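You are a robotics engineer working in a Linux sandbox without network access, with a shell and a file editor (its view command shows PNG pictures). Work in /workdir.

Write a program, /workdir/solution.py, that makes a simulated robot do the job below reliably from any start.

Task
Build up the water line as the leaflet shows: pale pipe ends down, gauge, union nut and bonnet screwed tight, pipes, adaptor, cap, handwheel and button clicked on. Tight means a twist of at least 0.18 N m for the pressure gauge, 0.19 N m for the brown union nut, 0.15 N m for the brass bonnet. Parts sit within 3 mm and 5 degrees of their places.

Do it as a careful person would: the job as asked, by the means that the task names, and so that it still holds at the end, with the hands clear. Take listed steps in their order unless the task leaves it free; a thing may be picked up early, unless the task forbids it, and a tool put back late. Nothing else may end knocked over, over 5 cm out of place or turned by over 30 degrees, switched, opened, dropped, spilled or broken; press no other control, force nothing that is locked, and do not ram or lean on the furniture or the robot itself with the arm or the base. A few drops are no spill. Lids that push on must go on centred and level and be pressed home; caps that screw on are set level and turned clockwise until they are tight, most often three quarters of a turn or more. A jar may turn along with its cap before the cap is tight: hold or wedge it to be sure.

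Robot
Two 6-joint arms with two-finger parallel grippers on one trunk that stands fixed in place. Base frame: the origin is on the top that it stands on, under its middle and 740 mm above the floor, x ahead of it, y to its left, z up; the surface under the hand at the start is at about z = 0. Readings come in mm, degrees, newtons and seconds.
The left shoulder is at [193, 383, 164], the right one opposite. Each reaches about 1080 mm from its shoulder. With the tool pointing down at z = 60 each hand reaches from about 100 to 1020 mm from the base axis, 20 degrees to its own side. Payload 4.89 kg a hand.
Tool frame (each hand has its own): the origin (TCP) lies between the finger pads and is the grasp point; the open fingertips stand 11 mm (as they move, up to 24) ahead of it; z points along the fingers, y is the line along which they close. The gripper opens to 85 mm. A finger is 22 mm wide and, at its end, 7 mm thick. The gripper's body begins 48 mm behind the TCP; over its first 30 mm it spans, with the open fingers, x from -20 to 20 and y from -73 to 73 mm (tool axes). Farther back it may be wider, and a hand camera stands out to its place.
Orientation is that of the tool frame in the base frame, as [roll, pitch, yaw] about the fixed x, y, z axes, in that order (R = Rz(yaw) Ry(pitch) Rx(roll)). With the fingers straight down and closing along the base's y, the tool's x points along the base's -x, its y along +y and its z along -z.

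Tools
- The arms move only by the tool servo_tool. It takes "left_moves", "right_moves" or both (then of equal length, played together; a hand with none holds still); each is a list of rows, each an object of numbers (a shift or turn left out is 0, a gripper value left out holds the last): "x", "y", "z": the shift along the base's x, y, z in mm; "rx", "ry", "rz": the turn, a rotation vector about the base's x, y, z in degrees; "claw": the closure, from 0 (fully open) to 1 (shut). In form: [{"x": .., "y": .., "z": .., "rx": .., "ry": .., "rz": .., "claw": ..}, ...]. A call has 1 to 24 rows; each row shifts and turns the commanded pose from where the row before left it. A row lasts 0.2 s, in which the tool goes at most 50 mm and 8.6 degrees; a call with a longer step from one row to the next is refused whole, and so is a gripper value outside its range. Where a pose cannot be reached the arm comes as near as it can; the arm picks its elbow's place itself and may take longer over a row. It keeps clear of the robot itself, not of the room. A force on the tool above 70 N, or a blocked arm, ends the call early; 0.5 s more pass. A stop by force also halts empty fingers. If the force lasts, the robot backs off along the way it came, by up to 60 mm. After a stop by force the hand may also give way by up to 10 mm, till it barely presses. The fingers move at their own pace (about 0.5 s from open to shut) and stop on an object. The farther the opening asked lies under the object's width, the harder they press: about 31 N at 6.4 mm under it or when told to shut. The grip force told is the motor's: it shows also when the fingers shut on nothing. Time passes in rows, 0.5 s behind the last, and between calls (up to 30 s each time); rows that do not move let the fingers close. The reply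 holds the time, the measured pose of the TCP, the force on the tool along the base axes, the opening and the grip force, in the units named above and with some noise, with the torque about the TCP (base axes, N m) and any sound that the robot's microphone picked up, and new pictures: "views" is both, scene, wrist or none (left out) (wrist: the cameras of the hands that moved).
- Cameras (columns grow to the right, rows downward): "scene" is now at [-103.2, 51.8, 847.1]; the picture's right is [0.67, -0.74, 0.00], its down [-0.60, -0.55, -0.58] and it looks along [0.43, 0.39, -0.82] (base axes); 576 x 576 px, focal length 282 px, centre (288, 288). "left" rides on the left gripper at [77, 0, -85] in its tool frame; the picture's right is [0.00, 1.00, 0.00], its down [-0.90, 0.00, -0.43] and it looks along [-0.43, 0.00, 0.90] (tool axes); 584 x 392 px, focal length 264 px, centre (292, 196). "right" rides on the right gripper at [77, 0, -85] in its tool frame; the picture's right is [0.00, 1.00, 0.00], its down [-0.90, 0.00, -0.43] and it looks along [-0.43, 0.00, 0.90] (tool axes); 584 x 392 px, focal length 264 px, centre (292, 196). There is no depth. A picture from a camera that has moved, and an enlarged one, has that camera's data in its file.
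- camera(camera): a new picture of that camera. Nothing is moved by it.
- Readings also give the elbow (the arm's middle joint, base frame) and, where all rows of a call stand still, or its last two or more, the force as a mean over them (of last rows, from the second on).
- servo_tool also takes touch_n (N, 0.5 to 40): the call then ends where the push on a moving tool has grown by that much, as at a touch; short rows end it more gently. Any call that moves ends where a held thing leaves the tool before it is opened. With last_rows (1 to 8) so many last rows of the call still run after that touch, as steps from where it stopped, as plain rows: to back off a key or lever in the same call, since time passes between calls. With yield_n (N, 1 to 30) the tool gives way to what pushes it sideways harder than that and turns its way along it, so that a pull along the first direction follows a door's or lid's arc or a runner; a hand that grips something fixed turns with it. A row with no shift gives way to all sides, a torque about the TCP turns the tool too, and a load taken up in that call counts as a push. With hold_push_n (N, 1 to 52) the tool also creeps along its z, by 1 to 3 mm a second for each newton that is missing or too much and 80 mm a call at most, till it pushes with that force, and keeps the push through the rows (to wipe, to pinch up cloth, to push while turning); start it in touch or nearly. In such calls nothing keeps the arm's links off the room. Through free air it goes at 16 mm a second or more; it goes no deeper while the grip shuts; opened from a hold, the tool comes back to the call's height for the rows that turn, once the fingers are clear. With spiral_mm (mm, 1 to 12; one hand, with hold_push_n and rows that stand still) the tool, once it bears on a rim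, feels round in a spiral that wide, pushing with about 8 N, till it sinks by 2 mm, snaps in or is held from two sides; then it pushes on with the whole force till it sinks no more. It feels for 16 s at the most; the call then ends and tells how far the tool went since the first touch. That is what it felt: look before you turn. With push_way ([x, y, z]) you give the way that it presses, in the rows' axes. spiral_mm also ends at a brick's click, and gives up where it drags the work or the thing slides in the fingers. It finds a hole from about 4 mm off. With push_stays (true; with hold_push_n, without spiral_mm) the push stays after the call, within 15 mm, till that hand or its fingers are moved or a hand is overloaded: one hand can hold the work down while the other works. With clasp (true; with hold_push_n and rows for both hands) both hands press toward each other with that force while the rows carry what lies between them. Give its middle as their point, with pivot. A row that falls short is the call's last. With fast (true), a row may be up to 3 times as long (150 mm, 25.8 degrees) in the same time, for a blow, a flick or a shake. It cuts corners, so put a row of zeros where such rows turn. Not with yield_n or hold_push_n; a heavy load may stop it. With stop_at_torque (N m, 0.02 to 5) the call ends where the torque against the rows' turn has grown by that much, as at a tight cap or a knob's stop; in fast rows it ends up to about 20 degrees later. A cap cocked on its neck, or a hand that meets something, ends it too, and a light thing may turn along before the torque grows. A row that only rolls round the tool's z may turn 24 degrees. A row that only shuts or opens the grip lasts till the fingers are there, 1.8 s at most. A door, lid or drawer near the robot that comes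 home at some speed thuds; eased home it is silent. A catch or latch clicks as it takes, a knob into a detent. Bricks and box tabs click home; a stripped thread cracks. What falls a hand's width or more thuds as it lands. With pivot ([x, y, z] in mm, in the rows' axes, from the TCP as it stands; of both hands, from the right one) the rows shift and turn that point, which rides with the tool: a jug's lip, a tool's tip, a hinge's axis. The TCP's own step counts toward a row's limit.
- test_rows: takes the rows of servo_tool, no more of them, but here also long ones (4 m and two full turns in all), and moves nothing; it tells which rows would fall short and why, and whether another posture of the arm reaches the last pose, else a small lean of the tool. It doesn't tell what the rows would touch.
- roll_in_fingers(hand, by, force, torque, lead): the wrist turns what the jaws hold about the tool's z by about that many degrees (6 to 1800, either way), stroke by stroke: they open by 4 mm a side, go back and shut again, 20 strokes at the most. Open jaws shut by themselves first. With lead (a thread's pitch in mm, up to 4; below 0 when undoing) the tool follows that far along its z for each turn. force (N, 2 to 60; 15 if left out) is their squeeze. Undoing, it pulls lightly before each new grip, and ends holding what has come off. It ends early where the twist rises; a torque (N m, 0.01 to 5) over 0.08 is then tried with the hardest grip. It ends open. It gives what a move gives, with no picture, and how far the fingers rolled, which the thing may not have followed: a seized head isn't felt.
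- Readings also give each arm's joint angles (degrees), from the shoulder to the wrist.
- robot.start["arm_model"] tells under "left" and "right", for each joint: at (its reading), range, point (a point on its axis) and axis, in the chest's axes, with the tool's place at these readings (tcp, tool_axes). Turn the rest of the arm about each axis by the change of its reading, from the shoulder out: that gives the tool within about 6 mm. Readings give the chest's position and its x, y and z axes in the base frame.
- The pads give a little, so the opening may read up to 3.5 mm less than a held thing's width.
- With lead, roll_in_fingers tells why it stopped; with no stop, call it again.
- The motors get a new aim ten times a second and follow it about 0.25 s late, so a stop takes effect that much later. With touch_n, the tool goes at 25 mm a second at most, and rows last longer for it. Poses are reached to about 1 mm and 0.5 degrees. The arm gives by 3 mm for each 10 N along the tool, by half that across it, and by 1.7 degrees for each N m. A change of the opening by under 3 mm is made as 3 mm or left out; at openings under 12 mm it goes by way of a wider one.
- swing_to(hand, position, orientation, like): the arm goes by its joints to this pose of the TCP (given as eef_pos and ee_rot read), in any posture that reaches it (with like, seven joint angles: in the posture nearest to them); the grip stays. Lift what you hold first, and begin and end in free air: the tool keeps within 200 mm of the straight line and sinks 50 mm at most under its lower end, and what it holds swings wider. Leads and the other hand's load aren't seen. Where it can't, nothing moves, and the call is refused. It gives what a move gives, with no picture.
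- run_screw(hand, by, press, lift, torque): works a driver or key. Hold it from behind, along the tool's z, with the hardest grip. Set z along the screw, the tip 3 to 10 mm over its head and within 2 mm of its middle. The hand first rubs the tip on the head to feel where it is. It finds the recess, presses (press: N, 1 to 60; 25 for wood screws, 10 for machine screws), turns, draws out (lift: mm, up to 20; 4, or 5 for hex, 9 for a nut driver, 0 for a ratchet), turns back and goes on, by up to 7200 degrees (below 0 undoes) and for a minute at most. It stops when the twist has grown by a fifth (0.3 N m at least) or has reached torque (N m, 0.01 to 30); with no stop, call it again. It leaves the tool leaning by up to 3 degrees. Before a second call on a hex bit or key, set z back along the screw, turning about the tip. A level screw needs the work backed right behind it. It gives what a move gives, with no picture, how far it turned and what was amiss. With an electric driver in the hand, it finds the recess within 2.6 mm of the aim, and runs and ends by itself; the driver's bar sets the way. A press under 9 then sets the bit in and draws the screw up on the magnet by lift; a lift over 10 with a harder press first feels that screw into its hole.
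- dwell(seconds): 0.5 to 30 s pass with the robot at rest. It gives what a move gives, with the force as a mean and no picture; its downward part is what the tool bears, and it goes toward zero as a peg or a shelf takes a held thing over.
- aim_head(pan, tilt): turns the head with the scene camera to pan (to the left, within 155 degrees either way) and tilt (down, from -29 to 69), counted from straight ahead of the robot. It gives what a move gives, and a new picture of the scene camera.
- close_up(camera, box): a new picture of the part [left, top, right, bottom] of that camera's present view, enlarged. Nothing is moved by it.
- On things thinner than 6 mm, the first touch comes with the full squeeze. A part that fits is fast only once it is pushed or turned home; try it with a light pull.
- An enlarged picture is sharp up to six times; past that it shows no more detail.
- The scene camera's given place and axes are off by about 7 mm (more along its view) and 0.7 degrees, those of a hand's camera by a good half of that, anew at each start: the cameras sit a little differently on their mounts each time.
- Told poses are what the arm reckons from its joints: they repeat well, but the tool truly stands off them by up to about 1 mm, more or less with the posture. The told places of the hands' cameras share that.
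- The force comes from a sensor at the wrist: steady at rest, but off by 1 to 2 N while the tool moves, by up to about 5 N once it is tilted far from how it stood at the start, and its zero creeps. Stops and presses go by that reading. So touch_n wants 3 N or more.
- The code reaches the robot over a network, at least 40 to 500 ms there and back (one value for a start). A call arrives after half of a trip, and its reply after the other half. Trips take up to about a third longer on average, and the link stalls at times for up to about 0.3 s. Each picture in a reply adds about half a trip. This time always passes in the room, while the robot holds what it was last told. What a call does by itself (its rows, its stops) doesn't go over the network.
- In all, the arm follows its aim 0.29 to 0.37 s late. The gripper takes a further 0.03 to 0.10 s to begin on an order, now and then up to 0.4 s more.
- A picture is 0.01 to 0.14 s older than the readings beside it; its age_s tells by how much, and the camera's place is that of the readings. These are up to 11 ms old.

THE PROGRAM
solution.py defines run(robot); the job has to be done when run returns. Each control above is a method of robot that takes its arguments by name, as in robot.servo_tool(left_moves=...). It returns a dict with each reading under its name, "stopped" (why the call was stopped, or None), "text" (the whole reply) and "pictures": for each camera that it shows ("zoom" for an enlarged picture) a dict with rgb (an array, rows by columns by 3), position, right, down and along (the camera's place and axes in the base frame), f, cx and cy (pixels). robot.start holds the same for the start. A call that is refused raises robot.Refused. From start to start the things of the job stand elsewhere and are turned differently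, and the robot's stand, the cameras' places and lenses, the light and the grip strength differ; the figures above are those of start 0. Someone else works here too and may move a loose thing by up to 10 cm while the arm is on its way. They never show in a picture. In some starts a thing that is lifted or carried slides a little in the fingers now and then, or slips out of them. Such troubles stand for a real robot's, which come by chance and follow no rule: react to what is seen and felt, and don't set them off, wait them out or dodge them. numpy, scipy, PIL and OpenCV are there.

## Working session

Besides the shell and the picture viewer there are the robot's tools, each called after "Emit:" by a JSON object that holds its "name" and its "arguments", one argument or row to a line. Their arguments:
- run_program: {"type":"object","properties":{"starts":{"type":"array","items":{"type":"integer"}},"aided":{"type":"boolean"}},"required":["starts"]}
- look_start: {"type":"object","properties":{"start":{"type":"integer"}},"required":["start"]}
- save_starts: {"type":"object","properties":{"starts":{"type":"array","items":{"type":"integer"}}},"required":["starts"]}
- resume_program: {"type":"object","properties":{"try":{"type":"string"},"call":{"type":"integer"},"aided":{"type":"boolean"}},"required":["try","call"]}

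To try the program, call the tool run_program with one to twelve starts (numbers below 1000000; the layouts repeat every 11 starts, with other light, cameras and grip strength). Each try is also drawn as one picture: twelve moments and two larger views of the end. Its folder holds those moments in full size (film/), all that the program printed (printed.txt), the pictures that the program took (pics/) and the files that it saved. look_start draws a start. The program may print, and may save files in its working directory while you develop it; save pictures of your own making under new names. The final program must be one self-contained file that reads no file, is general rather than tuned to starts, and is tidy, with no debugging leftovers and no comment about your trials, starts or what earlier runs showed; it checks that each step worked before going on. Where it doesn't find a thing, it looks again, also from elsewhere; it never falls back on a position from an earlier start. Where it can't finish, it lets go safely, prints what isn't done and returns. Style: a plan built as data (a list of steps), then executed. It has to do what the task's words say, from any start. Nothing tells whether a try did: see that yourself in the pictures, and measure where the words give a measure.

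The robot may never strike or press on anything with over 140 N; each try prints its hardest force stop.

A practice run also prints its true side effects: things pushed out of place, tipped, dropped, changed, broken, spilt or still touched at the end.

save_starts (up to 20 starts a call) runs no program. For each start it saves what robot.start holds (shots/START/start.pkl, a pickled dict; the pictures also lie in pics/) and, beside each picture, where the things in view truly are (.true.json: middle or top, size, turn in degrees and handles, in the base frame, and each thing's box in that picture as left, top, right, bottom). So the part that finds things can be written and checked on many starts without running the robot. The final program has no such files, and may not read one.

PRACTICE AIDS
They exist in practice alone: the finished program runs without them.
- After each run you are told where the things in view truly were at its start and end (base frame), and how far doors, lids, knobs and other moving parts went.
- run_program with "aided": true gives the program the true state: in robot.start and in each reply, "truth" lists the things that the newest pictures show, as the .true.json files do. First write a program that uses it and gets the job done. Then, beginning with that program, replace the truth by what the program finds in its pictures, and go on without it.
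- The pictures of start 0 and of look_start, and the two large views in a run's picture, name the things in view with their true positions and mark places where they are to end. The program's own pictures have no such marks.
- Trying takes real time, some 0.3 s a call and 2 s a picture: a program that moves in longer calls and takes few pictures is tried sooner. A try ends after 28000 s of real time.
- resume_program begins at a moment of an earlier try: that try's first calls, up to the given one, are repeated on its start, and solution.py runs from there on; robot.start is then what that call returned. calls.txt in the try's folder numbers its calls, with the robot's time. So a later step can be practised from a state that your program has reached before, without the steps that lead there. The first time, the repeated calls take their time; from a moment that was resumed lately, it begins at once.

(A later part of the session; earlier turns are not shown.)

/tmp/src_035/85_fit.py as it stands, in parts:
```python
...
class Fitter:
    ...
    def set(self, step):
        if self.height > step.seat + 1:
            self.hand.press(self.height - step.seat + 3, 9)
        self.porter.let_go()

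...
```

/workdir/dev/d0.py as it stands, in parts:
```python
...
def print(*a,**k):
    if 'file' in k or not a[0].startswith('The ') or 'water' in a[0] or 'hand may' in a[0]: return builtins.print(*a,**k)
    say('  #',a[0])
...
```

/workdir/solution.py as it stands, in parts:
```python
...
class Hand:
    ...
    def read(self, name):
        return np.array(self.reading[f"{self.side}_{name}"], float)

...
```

View /tmp/b.png

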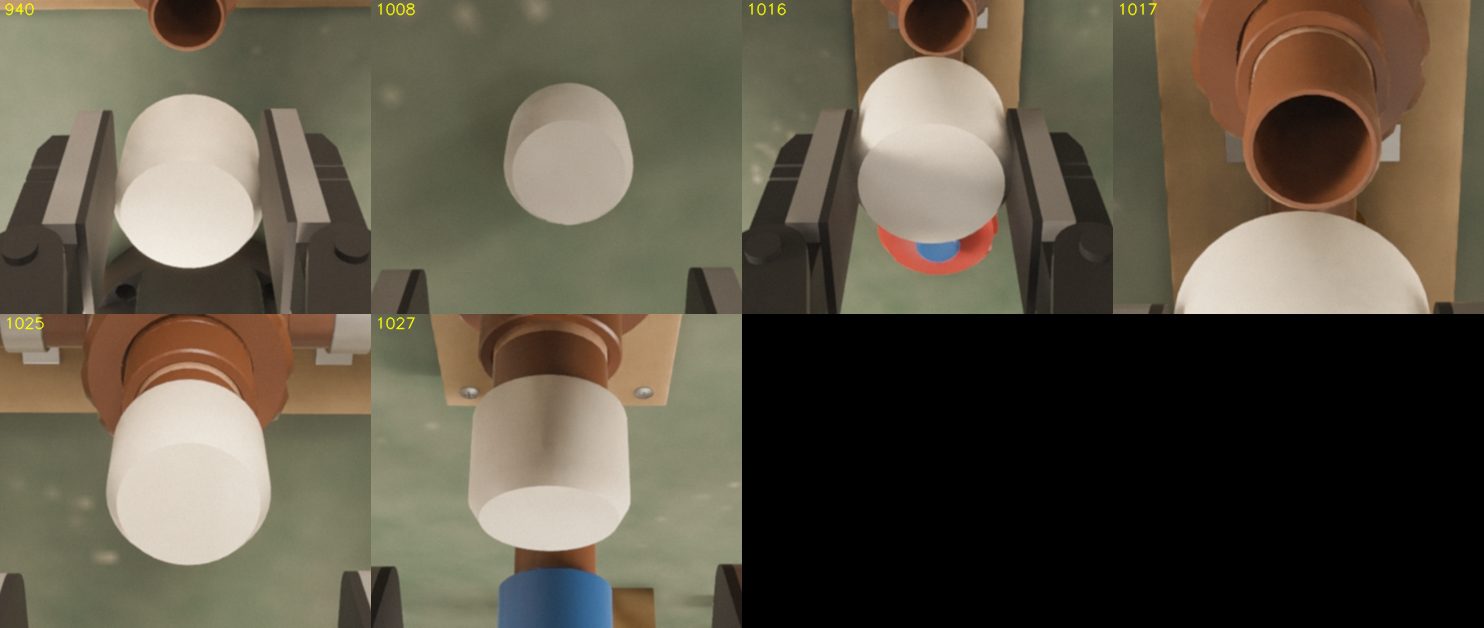

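View /tmp/a.png

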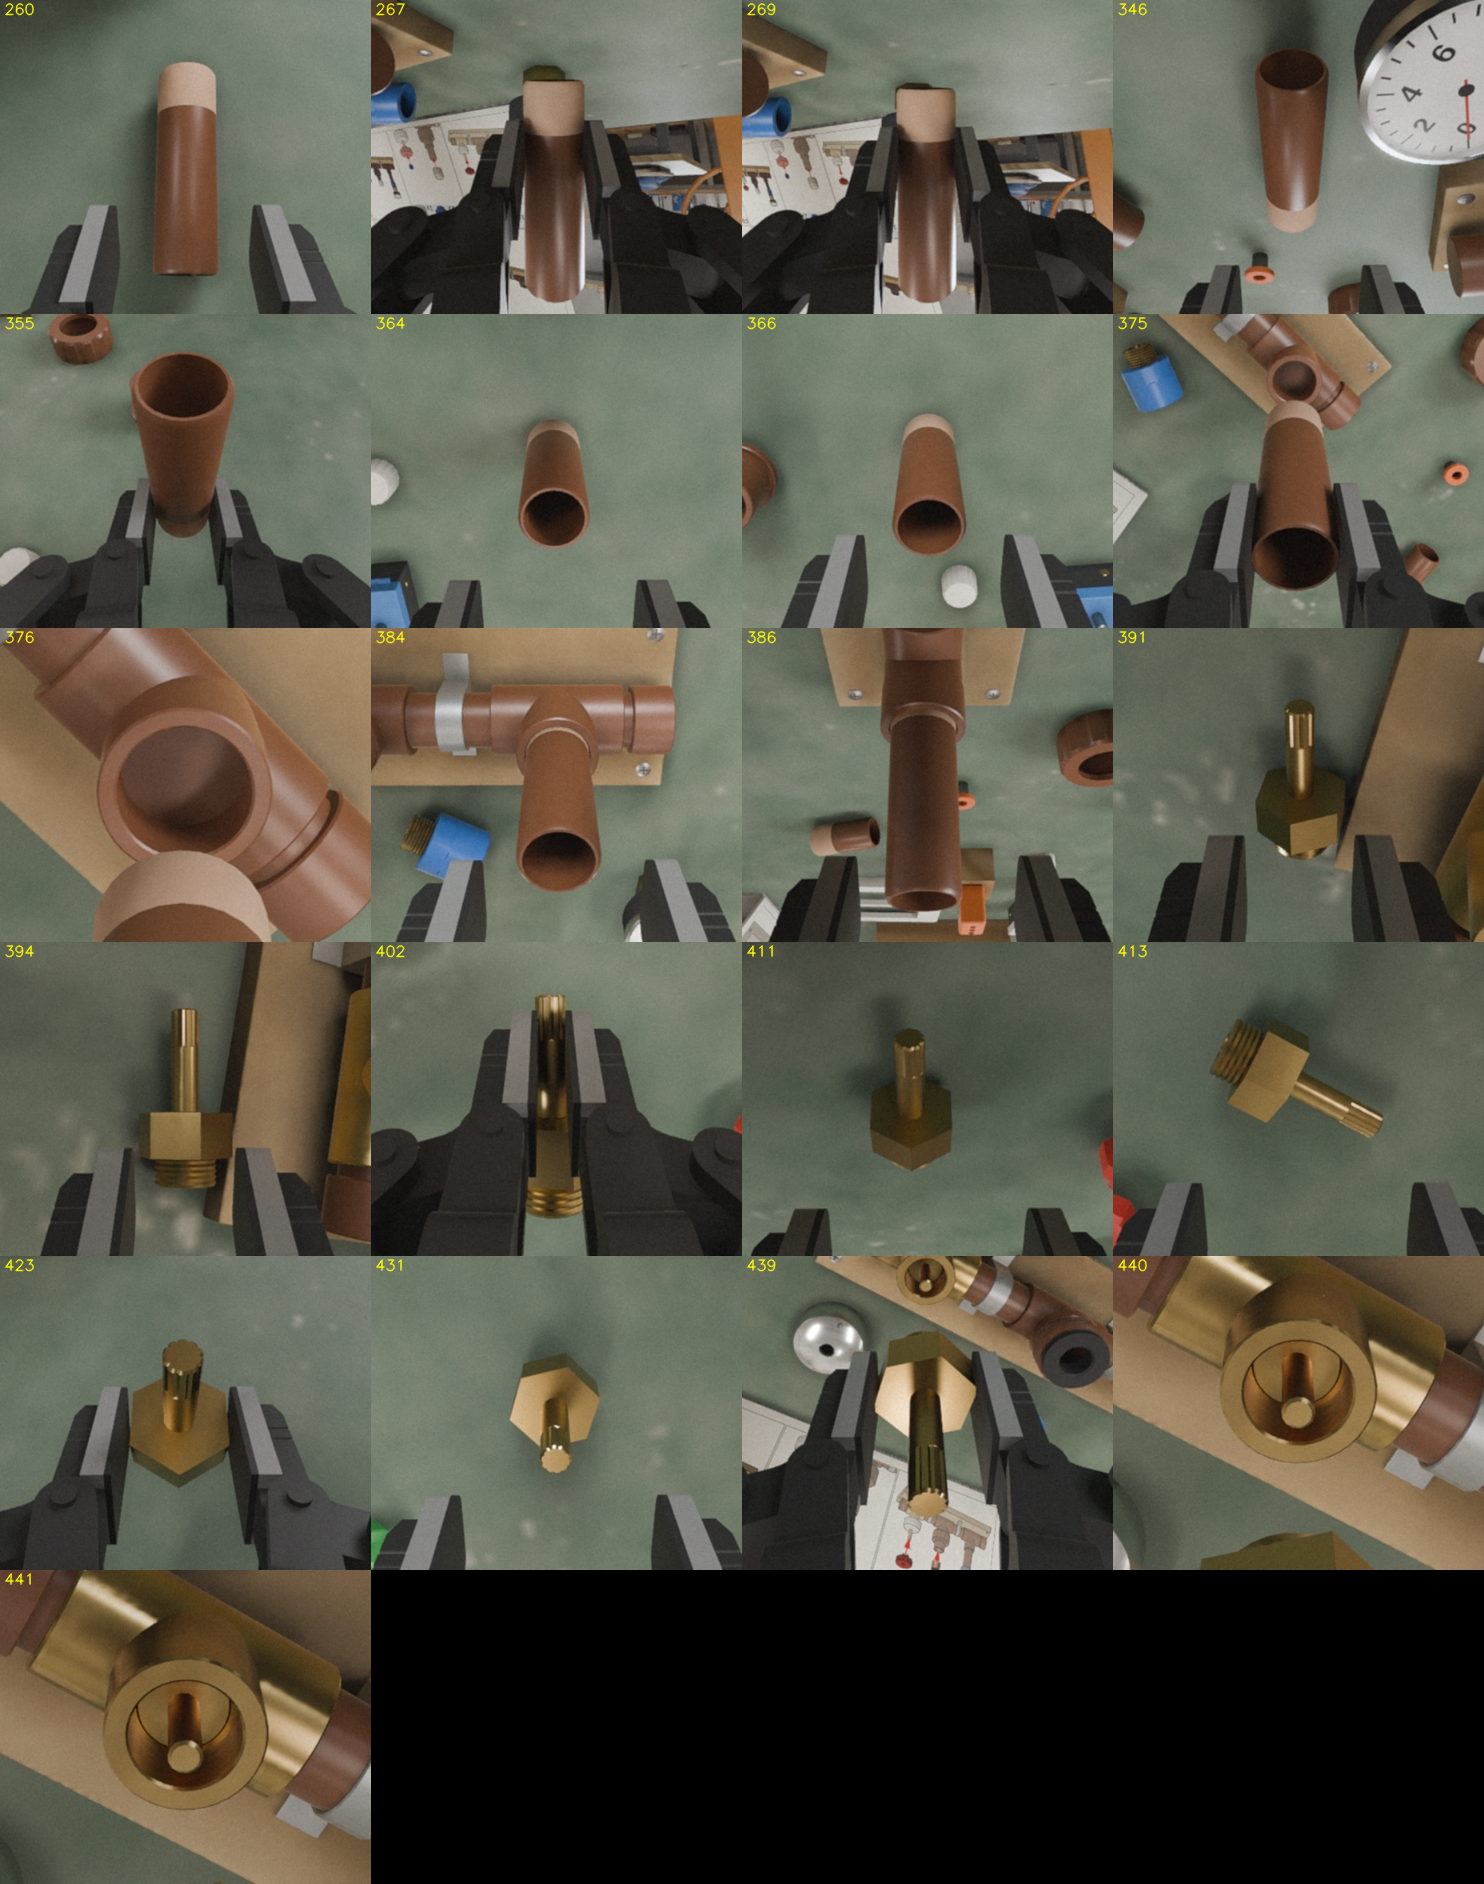

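```bash
cd /workdir; cmp solution.py runs/049_start1028/solution.py && cmp solution.py runs/047_start1017/solution.py && echo "same file as tried"; echo "--- file access / truth / debug / trial words:"; grep -n -i -E 'open\(|\.load|pickle|imread|imwrite|truth|debug|todo|trial|layout|earlier|\bruns?\b|sleep|start [0-9]' solution.py; echo "--- prints:"; grep -n 'print(' solution.py; echo "--- head:"; sed -n 1,32p solution.py; python -m pyflakes solution.py 2>&1 | head; python - <<'E'
import ast,re
src=open('/workdir/solution.py').read(); t=ast.parse(src)
names=[n.name for n in ast.walk(t) if isinstance(n,(ast.FunctionDef,ast.ClassDef))]+[x.id for n in ast.walk(t) if isinstance(n,ast.Assign) for x in n.targets if isinstance(x,ast.Name) and x.id.isupper()]
print('defined but unused:',[n for n in set(names) if len(re.findall(r'\b'+n+r'\b',src))<2])
E
```

```text
same file as tried
--- file access / truth / debug / trial words:
6:that goes down, and its z runs along its axis.
399:    """An upright opening of the manifold, whose origin is on the bench under its middle and whose y runs along it."""
437:RUN = (17, 136, 56)        # the same of the pipe run on it
701:        """For each of eight directions, how clearly an edge runs across it at each pixel (0 to 1)."""
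708:        """How clearly an edge runs in these directions, within some pixels of these."""
890:                       for w, l, h in (BOARD, RUN)]
1063:    """The manifold's likeliest pose in a view, by the colours of its board, its run and its valve: (rating, pose)."""
1147:        ledges = self.bench.on_board(self.bench.cells) & ~self.bench.on_board(self.bench.cells, (RUN[0] - BOARD[0], 1))
2285:def run(robot):
--- prints:
41:            print(f"Looking again: {trouble}.")
2076:        print(f"The {step.part.name} has clicked on.")
2150:            print(f"The {step.part.name} is tight, at {load:.2f} N m.")
2204:        print(f"The {step.part.name} sits within {miss:.1f} mm and {lean(frame):.1f} degrees.")
2249:                print(f"The hand may not be clear: {trouble}.")
2294:        print(f"Stopped: {trouble}.")
2298:    print(f"Not done: {', '.join(left)}." if left else "The water line is built.")
--- head:
"""Builds up the water line of the leaflet with the arm that stands nearest to its manifold.

Every part is a solid of revolution. Its outline serves to find it in the hand camera's pictures, to measure
its pose (on the bench, in the fingers and on the line), to choose grips and to keep the arm clear of it.
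Lengths are in mm and angles in degrees. A pose is a 4 x 4 matrix; a part's origin is the middle of the end
that goes down, and its z runs along its axis.
"""
import heapq
from contextlib import contextmanager, suppress
from dataclasses import dataclass
from functools import cache, cached_property
from itertools import islice, product

import cv2
import numpy as np
from scipy import ndimage
from scipy.optimize import least_squares
from scipy.spatial.distance import cdist
from scipy.spatial.transform import Rotation

UP = np.array([0.0, 0.0, 1.0])


class Trouble(Exception):
    """An attempt went wrong; the step looks again and starts over."""


class Shortfall(Trouble):
    """The arm can't be taken all the way."""


SETBACKS = (Trouble, ValueError)      # a fit with too little to go on ends in the second
python3.13: No module named pyflakes
defined but unused: []
```

```bash
cd /workdir; cat src/85_fit.py; grep -h "Looking again" runs/04[789]_start10*/printed.txt | sed 's/row [0-9]*/row N/' | sort | uniq -c; grep -l "Looking again" runs/04[789]_start10*/printed.txt; grep -h "is tight" runs/04[789]_start10*/printed.txt | sort | awk '{k=$2$3; if(!(k in s)){s[k]=1; print}}'; grep -h "sits within" runs/04[789]_start10*/printed.txt | sed -E 's/.*within ([0-9.]+) mm and ([0-9.]+).*/\1 \2/' | awk '{if($1>a)a=$1; if($2>b)b=$2} END{print NR, "checks, worst", a, "mm", b, "deg"}'
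```

```text
# ---------------------------------------------------------------- fitting

class Fitter:
    """Carries out the steps of the plan."""

    ATTEMPTS = 8
    SPARE_TWIST = 1.55      # how many times the asked twist a thread is given

    def __init__(self, scout):
        self.scout, self.bench, self.porter = scout, scout.bench, Porter(scout)
        self.snaps = 0      # the hand's count of snaps when the present attempt began

    @property
    def hand(self):
        return self.scout.hand

    @property
    def height(self):
        """How high the held part is over the bench."""
        return self.porter.frame[2, 3]

    @property
    def snapped(self):
        return self.hand.snaps > self.snaps

    def seat(self, step):
        return self.bench.port(step.port) @ along(step.seat)

    def walled_in(self, plan):
        """The steps whose parts will be much harder to take than now, once the line has grown."""
        bench, charted, efforts = self.bench, self.bench.places, {}
        bench.places = dict(charted)
        for step in plan:
            efforts[step] = self.porter.effort(step.part) if step.part in charted else 0
            bench.places[step.part] = self.seat(step)
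        bench.places = charted
        return [step for step, effort in efforts.items()
                if effort > Porter.CRAMPED and self.porter.effort(step.part) < effort - 20]

    def persist(self, step, action):
        """Does something with a step's part; after a trouble it frees the hand, looks again and starts over."""
        def attempt(number):
            if number:
                self.recover(step)
            if step.part not in self.bench.places:
                raise Trouble(f"the {step.part.name} is not to be seen")
            action(step)

        again(self.ATTEMPTS, attempt)

    def make_room(self, plan):
        """Moves the parts that would be walled in to free spots."""
        for _ in plan:
            steps = self.walled_in(plan)
            if not steps:
                return
            self.persist(steps[0], lambda step: self.porter.stand(step.part))

    def fit(self, step):
        """Brings a part to its joint, makes the joint and checks it."""
        self.snaps = self.hand.snaps
        if step.joint != "place" and self.entered(step, self.bench.places[step.part]):
            self.regrip(step)
        else:
            self.bring(step)
        getattr(self, step.joint)(step)
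        self.check(step)

    def entered(self, step, frame):
        """Whether a part in this pose has gone into its joint."""
        local = invert(self.bench.port(step.port)) @ frame
        return norm(local[:2, 3]) < 4 and lean(local) < 8 and step.seat - 6 < local[2, 3] < step.meets + 2

    def bring(self, step):
        """Fetches the part, lines it up by sight and lowers it into its joint, feeling for the way where it catches."""
        hand, porter = self.hand, self.porter
        porter.fetch(step.part)
        guide = step.guides[0]
        top = guide.shape.height + (self.bench.places[guide][2, 3] if guide in PARTS else 0)
        port = self.bench.port(step.port)
        turns = np.arange(0, 360, 15)
        if step.joint == "screw":
            turns = max(self.stretches(step, self.seat(step) @ invert(porter.held)), key=len)
        target = porter.carry(port @ sites(lattice([0], [0], [0], turns)), (step.seat, top + 60))
        axes = [self.scout.receiver(guide, (step.part.shape, porter.frame)) for guide in step.guides]
        entry, end = (pose((*(axis - port[:2, 3]), 0)) @ target @ invert(porter.held) for axis in (axes[0], axes[-1]))
        if hand.follow([along(top + 6) @ entry], 5, rest=1, touch_n=5):
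            raise Trouble(f"the {step.part.name} met something over its place")
        hand.aim = hand.pose
        way = [(top + 3, entry), (min(top, step.meets + 12), entry), (min(top, step.meets + 5), end),
               (step.meets - 5, end)]
        hand.follow([along(height) @ tool for height, tool in way], 1.0, rest=1, touch_n=4)
        for leeway in (2, 3, 4, 4):
            if self.height < step.meets + leeway:
                return
            hand.servo([np.zeros(6)] * 2, hold_push_n=6, spiral_mm=3)
            hand.follow([along(0.5) @ hand.aim], rest=1)
            if self.height > step.meets:
                hand.press(self.height - step.meets + 4, 5)
        raise Trouble(f"the {step.part.name} doesn't find its way in")

    def place(self, step):
        """Sets the part on its seat with a light push."""
        if self.height > step.seat + 1:
            self.hand.press(self.height - step.seat + 3, 9)
        self.porter.let_go()

    def click(self, step):
        """Pushes the part till it snaps, by the grip or else by the fingertips; with no snap, a light pull tries it."""
        hand = self.hand
        if not self.snapped:
            hand.press(self.height - step.seat + 9, 22)
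        self.porter.let_go()
        if not self.snapped:
            self.tamp(step)
        if not self.snapped:
            self.regrip(step)
            fast = hand.follow([along(4) @ hand.aim], 0.4, rest=1, touch_n=4)
            self.porter.let_go()
            if not fast:
                raise Trouble(f"the {step.part.name} hasn't clicked on")
        print(f"The {step.part.name} has clicked on.")

    def tamp(self, step):
        """Presses on the part's top with the fingertips."""
        hand, places, shape = self.hand, self.bench.places, step.part.shape
        opening = max(0, 2 * shape.corners[shape.corners[:, 1] > shape.height - 0.7, 0].max() - 10)
        foot = pose((*places[step.part][:2, 3], step.meets))
        tool = spun_like(foot @ along(shape.height + fingertips(opening) + 8) @ FINGERS_DOWN, hand.pose)
        hand.grip(opening)
        hand.settle(tool, 12)
        hand.press(step.meets - step.seat + 24, 34)
        hand.settle(along(40) @ tool, 12)
        places[step.part] = self.seat(step)

    def screw(self, step):
        """Turns the part till it is tight; what it screws onto is held for the last of it, if that might turn along."""
        thread = 360 * (step.meets - step.seat) / step.lead
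        if step.steadied is None:
            return self.wind(step, 1.6 * thread, self.SPARE_TWIST * step.twist)
        self.wind(step, 1.1 * thread)
        with self.steadying(step):
            self.regrip(step)
            self.wind(step, 0.7 * thread, self.SPARE_TWIST * step.twist)

    def stretches(self, step, tool):
        """The stretches of turn about the port's axis, from this pose, over which the open hand stays clear."""
        angles, centre = np.arange(-360, 361, 15), self.bench.port(step.port)[:3, 3]
        joints = self.hand.arm.joints([about(centre, angle) @ tool for angle in angles])
        clear = self.scout.planner([step.part]).clear(joints, step.part.bands[0][2] + PLAY, 4)
        breaks = (np.diff(angles[clear]) > 15) | (np.abs(np.diff(joints[clear, 5])) > 40)
        return np.split(angles[clear], 1 + np.flatnonzero(breaks))

    def regrip(self, step):
        """Grips a part that is in its joint, where the hand has most room to turn it."""
        part, grip = step.part, fitting_grip(step.part)
        self.bench.places[part] = pose(self.bench.places[part][:3, 3])
        turns = max(self.stretches(step, self.bench.places[part] @ grip.frame), key=len)
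        takes = self.porter.takes(part, [grip], turns) if len(turns) else []
        if not takes or not self.porter.take(part, *takes[0][1:]):
            raise Trouble(f"there is no room to turn the {part.name}")

    def wind(self, step, limit, twist=None):
        """Turns the held part clockwise, stroke by stroke, up to a twist (or till it is snug), and lets go."""
        hand, porter = self.hand, self.porter
        centre, start, travel = porter.frame[:3, 3], hand.pose, max(0, self.height - step.seat)
        room = next((turns for turns in self.stretches(step, along(-travel) @ start) if 0 in turns), [0])
        low = max(room[0], min(0, room[-1] - 120), -120)
        high = min(room[-1], low + 120)
        if high - low < 30:
            raise Trouble(f"there is no room to turn the {step.part.name}")
        at, turned, snug_at, idle = 0.0, 0.0, -np.inf, hand.twist(centre)
        while turned < limit:
            if at < low + 4:
                hand.grip(porter.grip.width + PLAY)
                height = start[2, 3] - min(travel, step.lead * turned / 360)
                hand.follow([pose((*centre[:2], height)) @ spin(high) @ pose(-start[:3, 3]) @ start], rest=1)
                at, idle, hand.aim = high, hand.twist(centre), hand.pose
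                hand.grip(0)
            gentle, before = turned < snug_at + 24, hand.pose
            angles = [-2] if gentle else np.linspace(0, low - at, int((at - low) / 8.2) + 2)[1:]
            stroke = [along(step.lead * angle / 360) @ about(centre, angle) @ hand.aim for angle in angles]
            stopped = hand.follow(stroke, rest=2) if gentle else hand.follow(stroke, rest=1, stop_at_torque=0.1)
            change, load = difference(before, hand.pose), hand.twist(centre) - idle
            at, turned = at + change[5], turned - min(change[5], -1)
            if gentle and load > (twist or 0.07):
                break
            if stopped or load > 0.05:
                snug_at = turned
            elif change[5] < -40:
                centre[:2] = before[:2, 3] + np.linalg.solve(np.eye(2) - spin(change[5])[:2, :2], change[:2])
        porter.let_go()
        if twist and load <= twist:
            raise Trouble(f"the {step.part.name} doesn't get tight")
        if twist:
            print(f"The {step.part.name} is tight, at {load:.2f} N m.")

    def holding_pose(self, step):
        """Where the hand can hold the steadied part from the side and leave the other one room to turn."""
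        hand, bench, turner, (low, high, width) = self.hand, self.bench, self.scout.other.arm, step.steadied.bands[0]
        column = [part for part, frame in bench.places.items() if norm(frame[:2, 3] - self.seat(step)[:2, 3]) < 6]
        middle = pose(apply(bench.places[step.steadied], (0.6 * low + 0.4 * high) * UP))
        tools = np.array([middle @ spin(heading) @ FINGERS_DOWN @ pitch(side * angle) @ along(11 - fingertips(width))
                          for heading, side, angle in lattice(np.arange(0, 360, 4), [-1, 1], np.arange(54, 91, 3))])
        stops = tools[:, None] @ np.array([along(-back) for back in (0, 30, 60)])
        costs = self.scout.planner(column).rate(stops, width + PLAY, hand.joints)
        grip = fitting_grip(step.part)
        turning = turner.joints([self.seat(step) @ spin(turn) @ grip.frame for turn in range(0, 360, 15)])
        turning = turner.body(turning[np.isfinite(turning[:, 0])], grip.width + PLAY)
        for index in np.flatnonzero(np.isfinite(costs)):
            free = np.sum(gaps(turning, hand.arm.body(hand.arm.joints(tools[[index]]), width)[0]) > 6)
            costs[index] -= 6 * min(free, 16) if free > 4 else -np.inf
        if not np.isfinite(costs.min()):
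            raise Trouble(f"there is no room to hold the {step.steadied.name}")
        return tools[costs.argmin()]

    @contextmanager
    def steadying(self, step):
        """Has the other hand hold the steadied part meanwhile."""
        scout, width = self.scout, step.steadied.bands[0][2]
        self.hand.settle(along(50) @ self.hand.pose)
        try:
            with scout.other_hand() as holder:
                scout.chart_approach()
                tool = self.holding_pose(step)
                scout.go(tool @ along(-60), opening=width + PLAY)
                if holder.follow([tool], 4, rest=1, touch_n=7):
                    raise Trouble(f"the fingers met something at the {step.steadied.name}")
                for opening in (width + 4, 0):
                    holder.grip(opening)
                    holder.follow([holder.pose], rest=1)
                if not holder.holds(width):
                    raise Trouble(f"the fingers missed the {step.steadied.name}")
            yield
        finally:
            with suppress(Trouble):
                self.free_hand(step)
            with scout.other_hand() as holder:
                holder.grip(width + PLAY)
                scout.back_off()
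                scout.park()

    def check(self, step):
        """Looks whether the part sits in its place."""
        seat = self.seat(step)
        frame, support = self.scout.on_line(step.part, seat, (2, 6, 5))
        miss = norm(frame[:3, 3] - seat[:3, 3])
        if support < 0.45 or miss > 2.8 or lean(frame) > 4.5:
            raise Trouble(f"the {step.part.name} doesn't sit in its place")
        print(f"The {step.part.name} sits within {miss:.1f} mm and {lean(frame):.1f} degrees.")
        self.bench.places[step.part] = seat
        self.bench.fitted.append(step.part)

    def free_hand(self, step):
        """Lets go of what is held, in its joint or else on a free spot, and draws the hand back from where it is."""
        hand, porter = self.hand, self.porter
        hand.servo([np.zeros(6)])
        if porter.part is not None and self.entered(step, porter.frame) and step.joint != "place":
            porter.let_go()
        elif porter.part is not None and hand.holds(porter.grip.width):
            porter.put_away()
        else:
            porter.part = None
            self.scout.back_off()

    def find_on_line(self, step):
        """Looks for the part in and over its place and tells whether it is there."""
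        scout, part, seat = self.scout, step.part, self.seat(step)
        known = self.bench.places
        self.bench.places = known | {part: along(10) @ seat}
        frame, support = scout.on_line(part, along(11) @ seat, (2, 14, 8), (8, 14, 30))
        there = support > 0.6 + 0.1 * doubted(part, seat, scout.doubts) and frame[2, 3] > seat[2, 3] - 3
        self.bench.places = known | {part: frame} if there else known
        return there

    def recover(self, step):
        """Frees the hand and finds the part again, on the line or on the bench."""
        scout, places, part = self.scout, self.bench.places, step.part
        last = self.porter.frame if self.porter.part is not None else places.get(part)
        self.free_hand(step)
        last = places.get(part, last)
        near = last is not None and norm(last[:2, 3] - self.seat(step)[:2, 3]) < 25
        if near and self.find_on_line(step):
            return
        if not scout.seek(part, None if last is None else last[:3, 3] * [1, 1, 0]) and not near:
            self.find_on_line(step)

    def withdraw(self, plan):
        """Lets go of whatever is still held and takes the hand clear."""
        step = next((step for step in plan if step.part is self.porter.part), None)
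        for action in (lambda _: self.free_hand(step), lambda _: self.scout.park()):
            try:
                again(2, action)
            except SETBACKS as trouble:
                print(f"The hand may not be clear: {trouble}.")
      1 Looking again: the fingers missed the black union gasket.
      1 Looking again: the fingers missed the white test cap.
      1 Looking again: the long brown pipe met something over its spot.
      6 Looking again: the move stopped in row N (left hand): the held thing left the tool.
      1 Looking again: the white test cap can't be made out in the fingers.
runs/047_start1019/printed.txt
runs/047_start1020/printed.txt
runs/048_start1021/printed.txt
runs/049_start1025/printed.txt
runs/049_start1026/printed.txt
runs/049_start1028/printed.txt
The brass bonnet is tight, at 0.24 N m.
The brown union nut is tight, at 0.30 N m.
The pressure gauge is tight, at 0.28 N m.
168 checks, worst 1.8 mm 1.8 deg
```

```bash
cd /workdir; cmp solution.py dev/final_v3.py && echo unchanged
```

```text
unchanged
```

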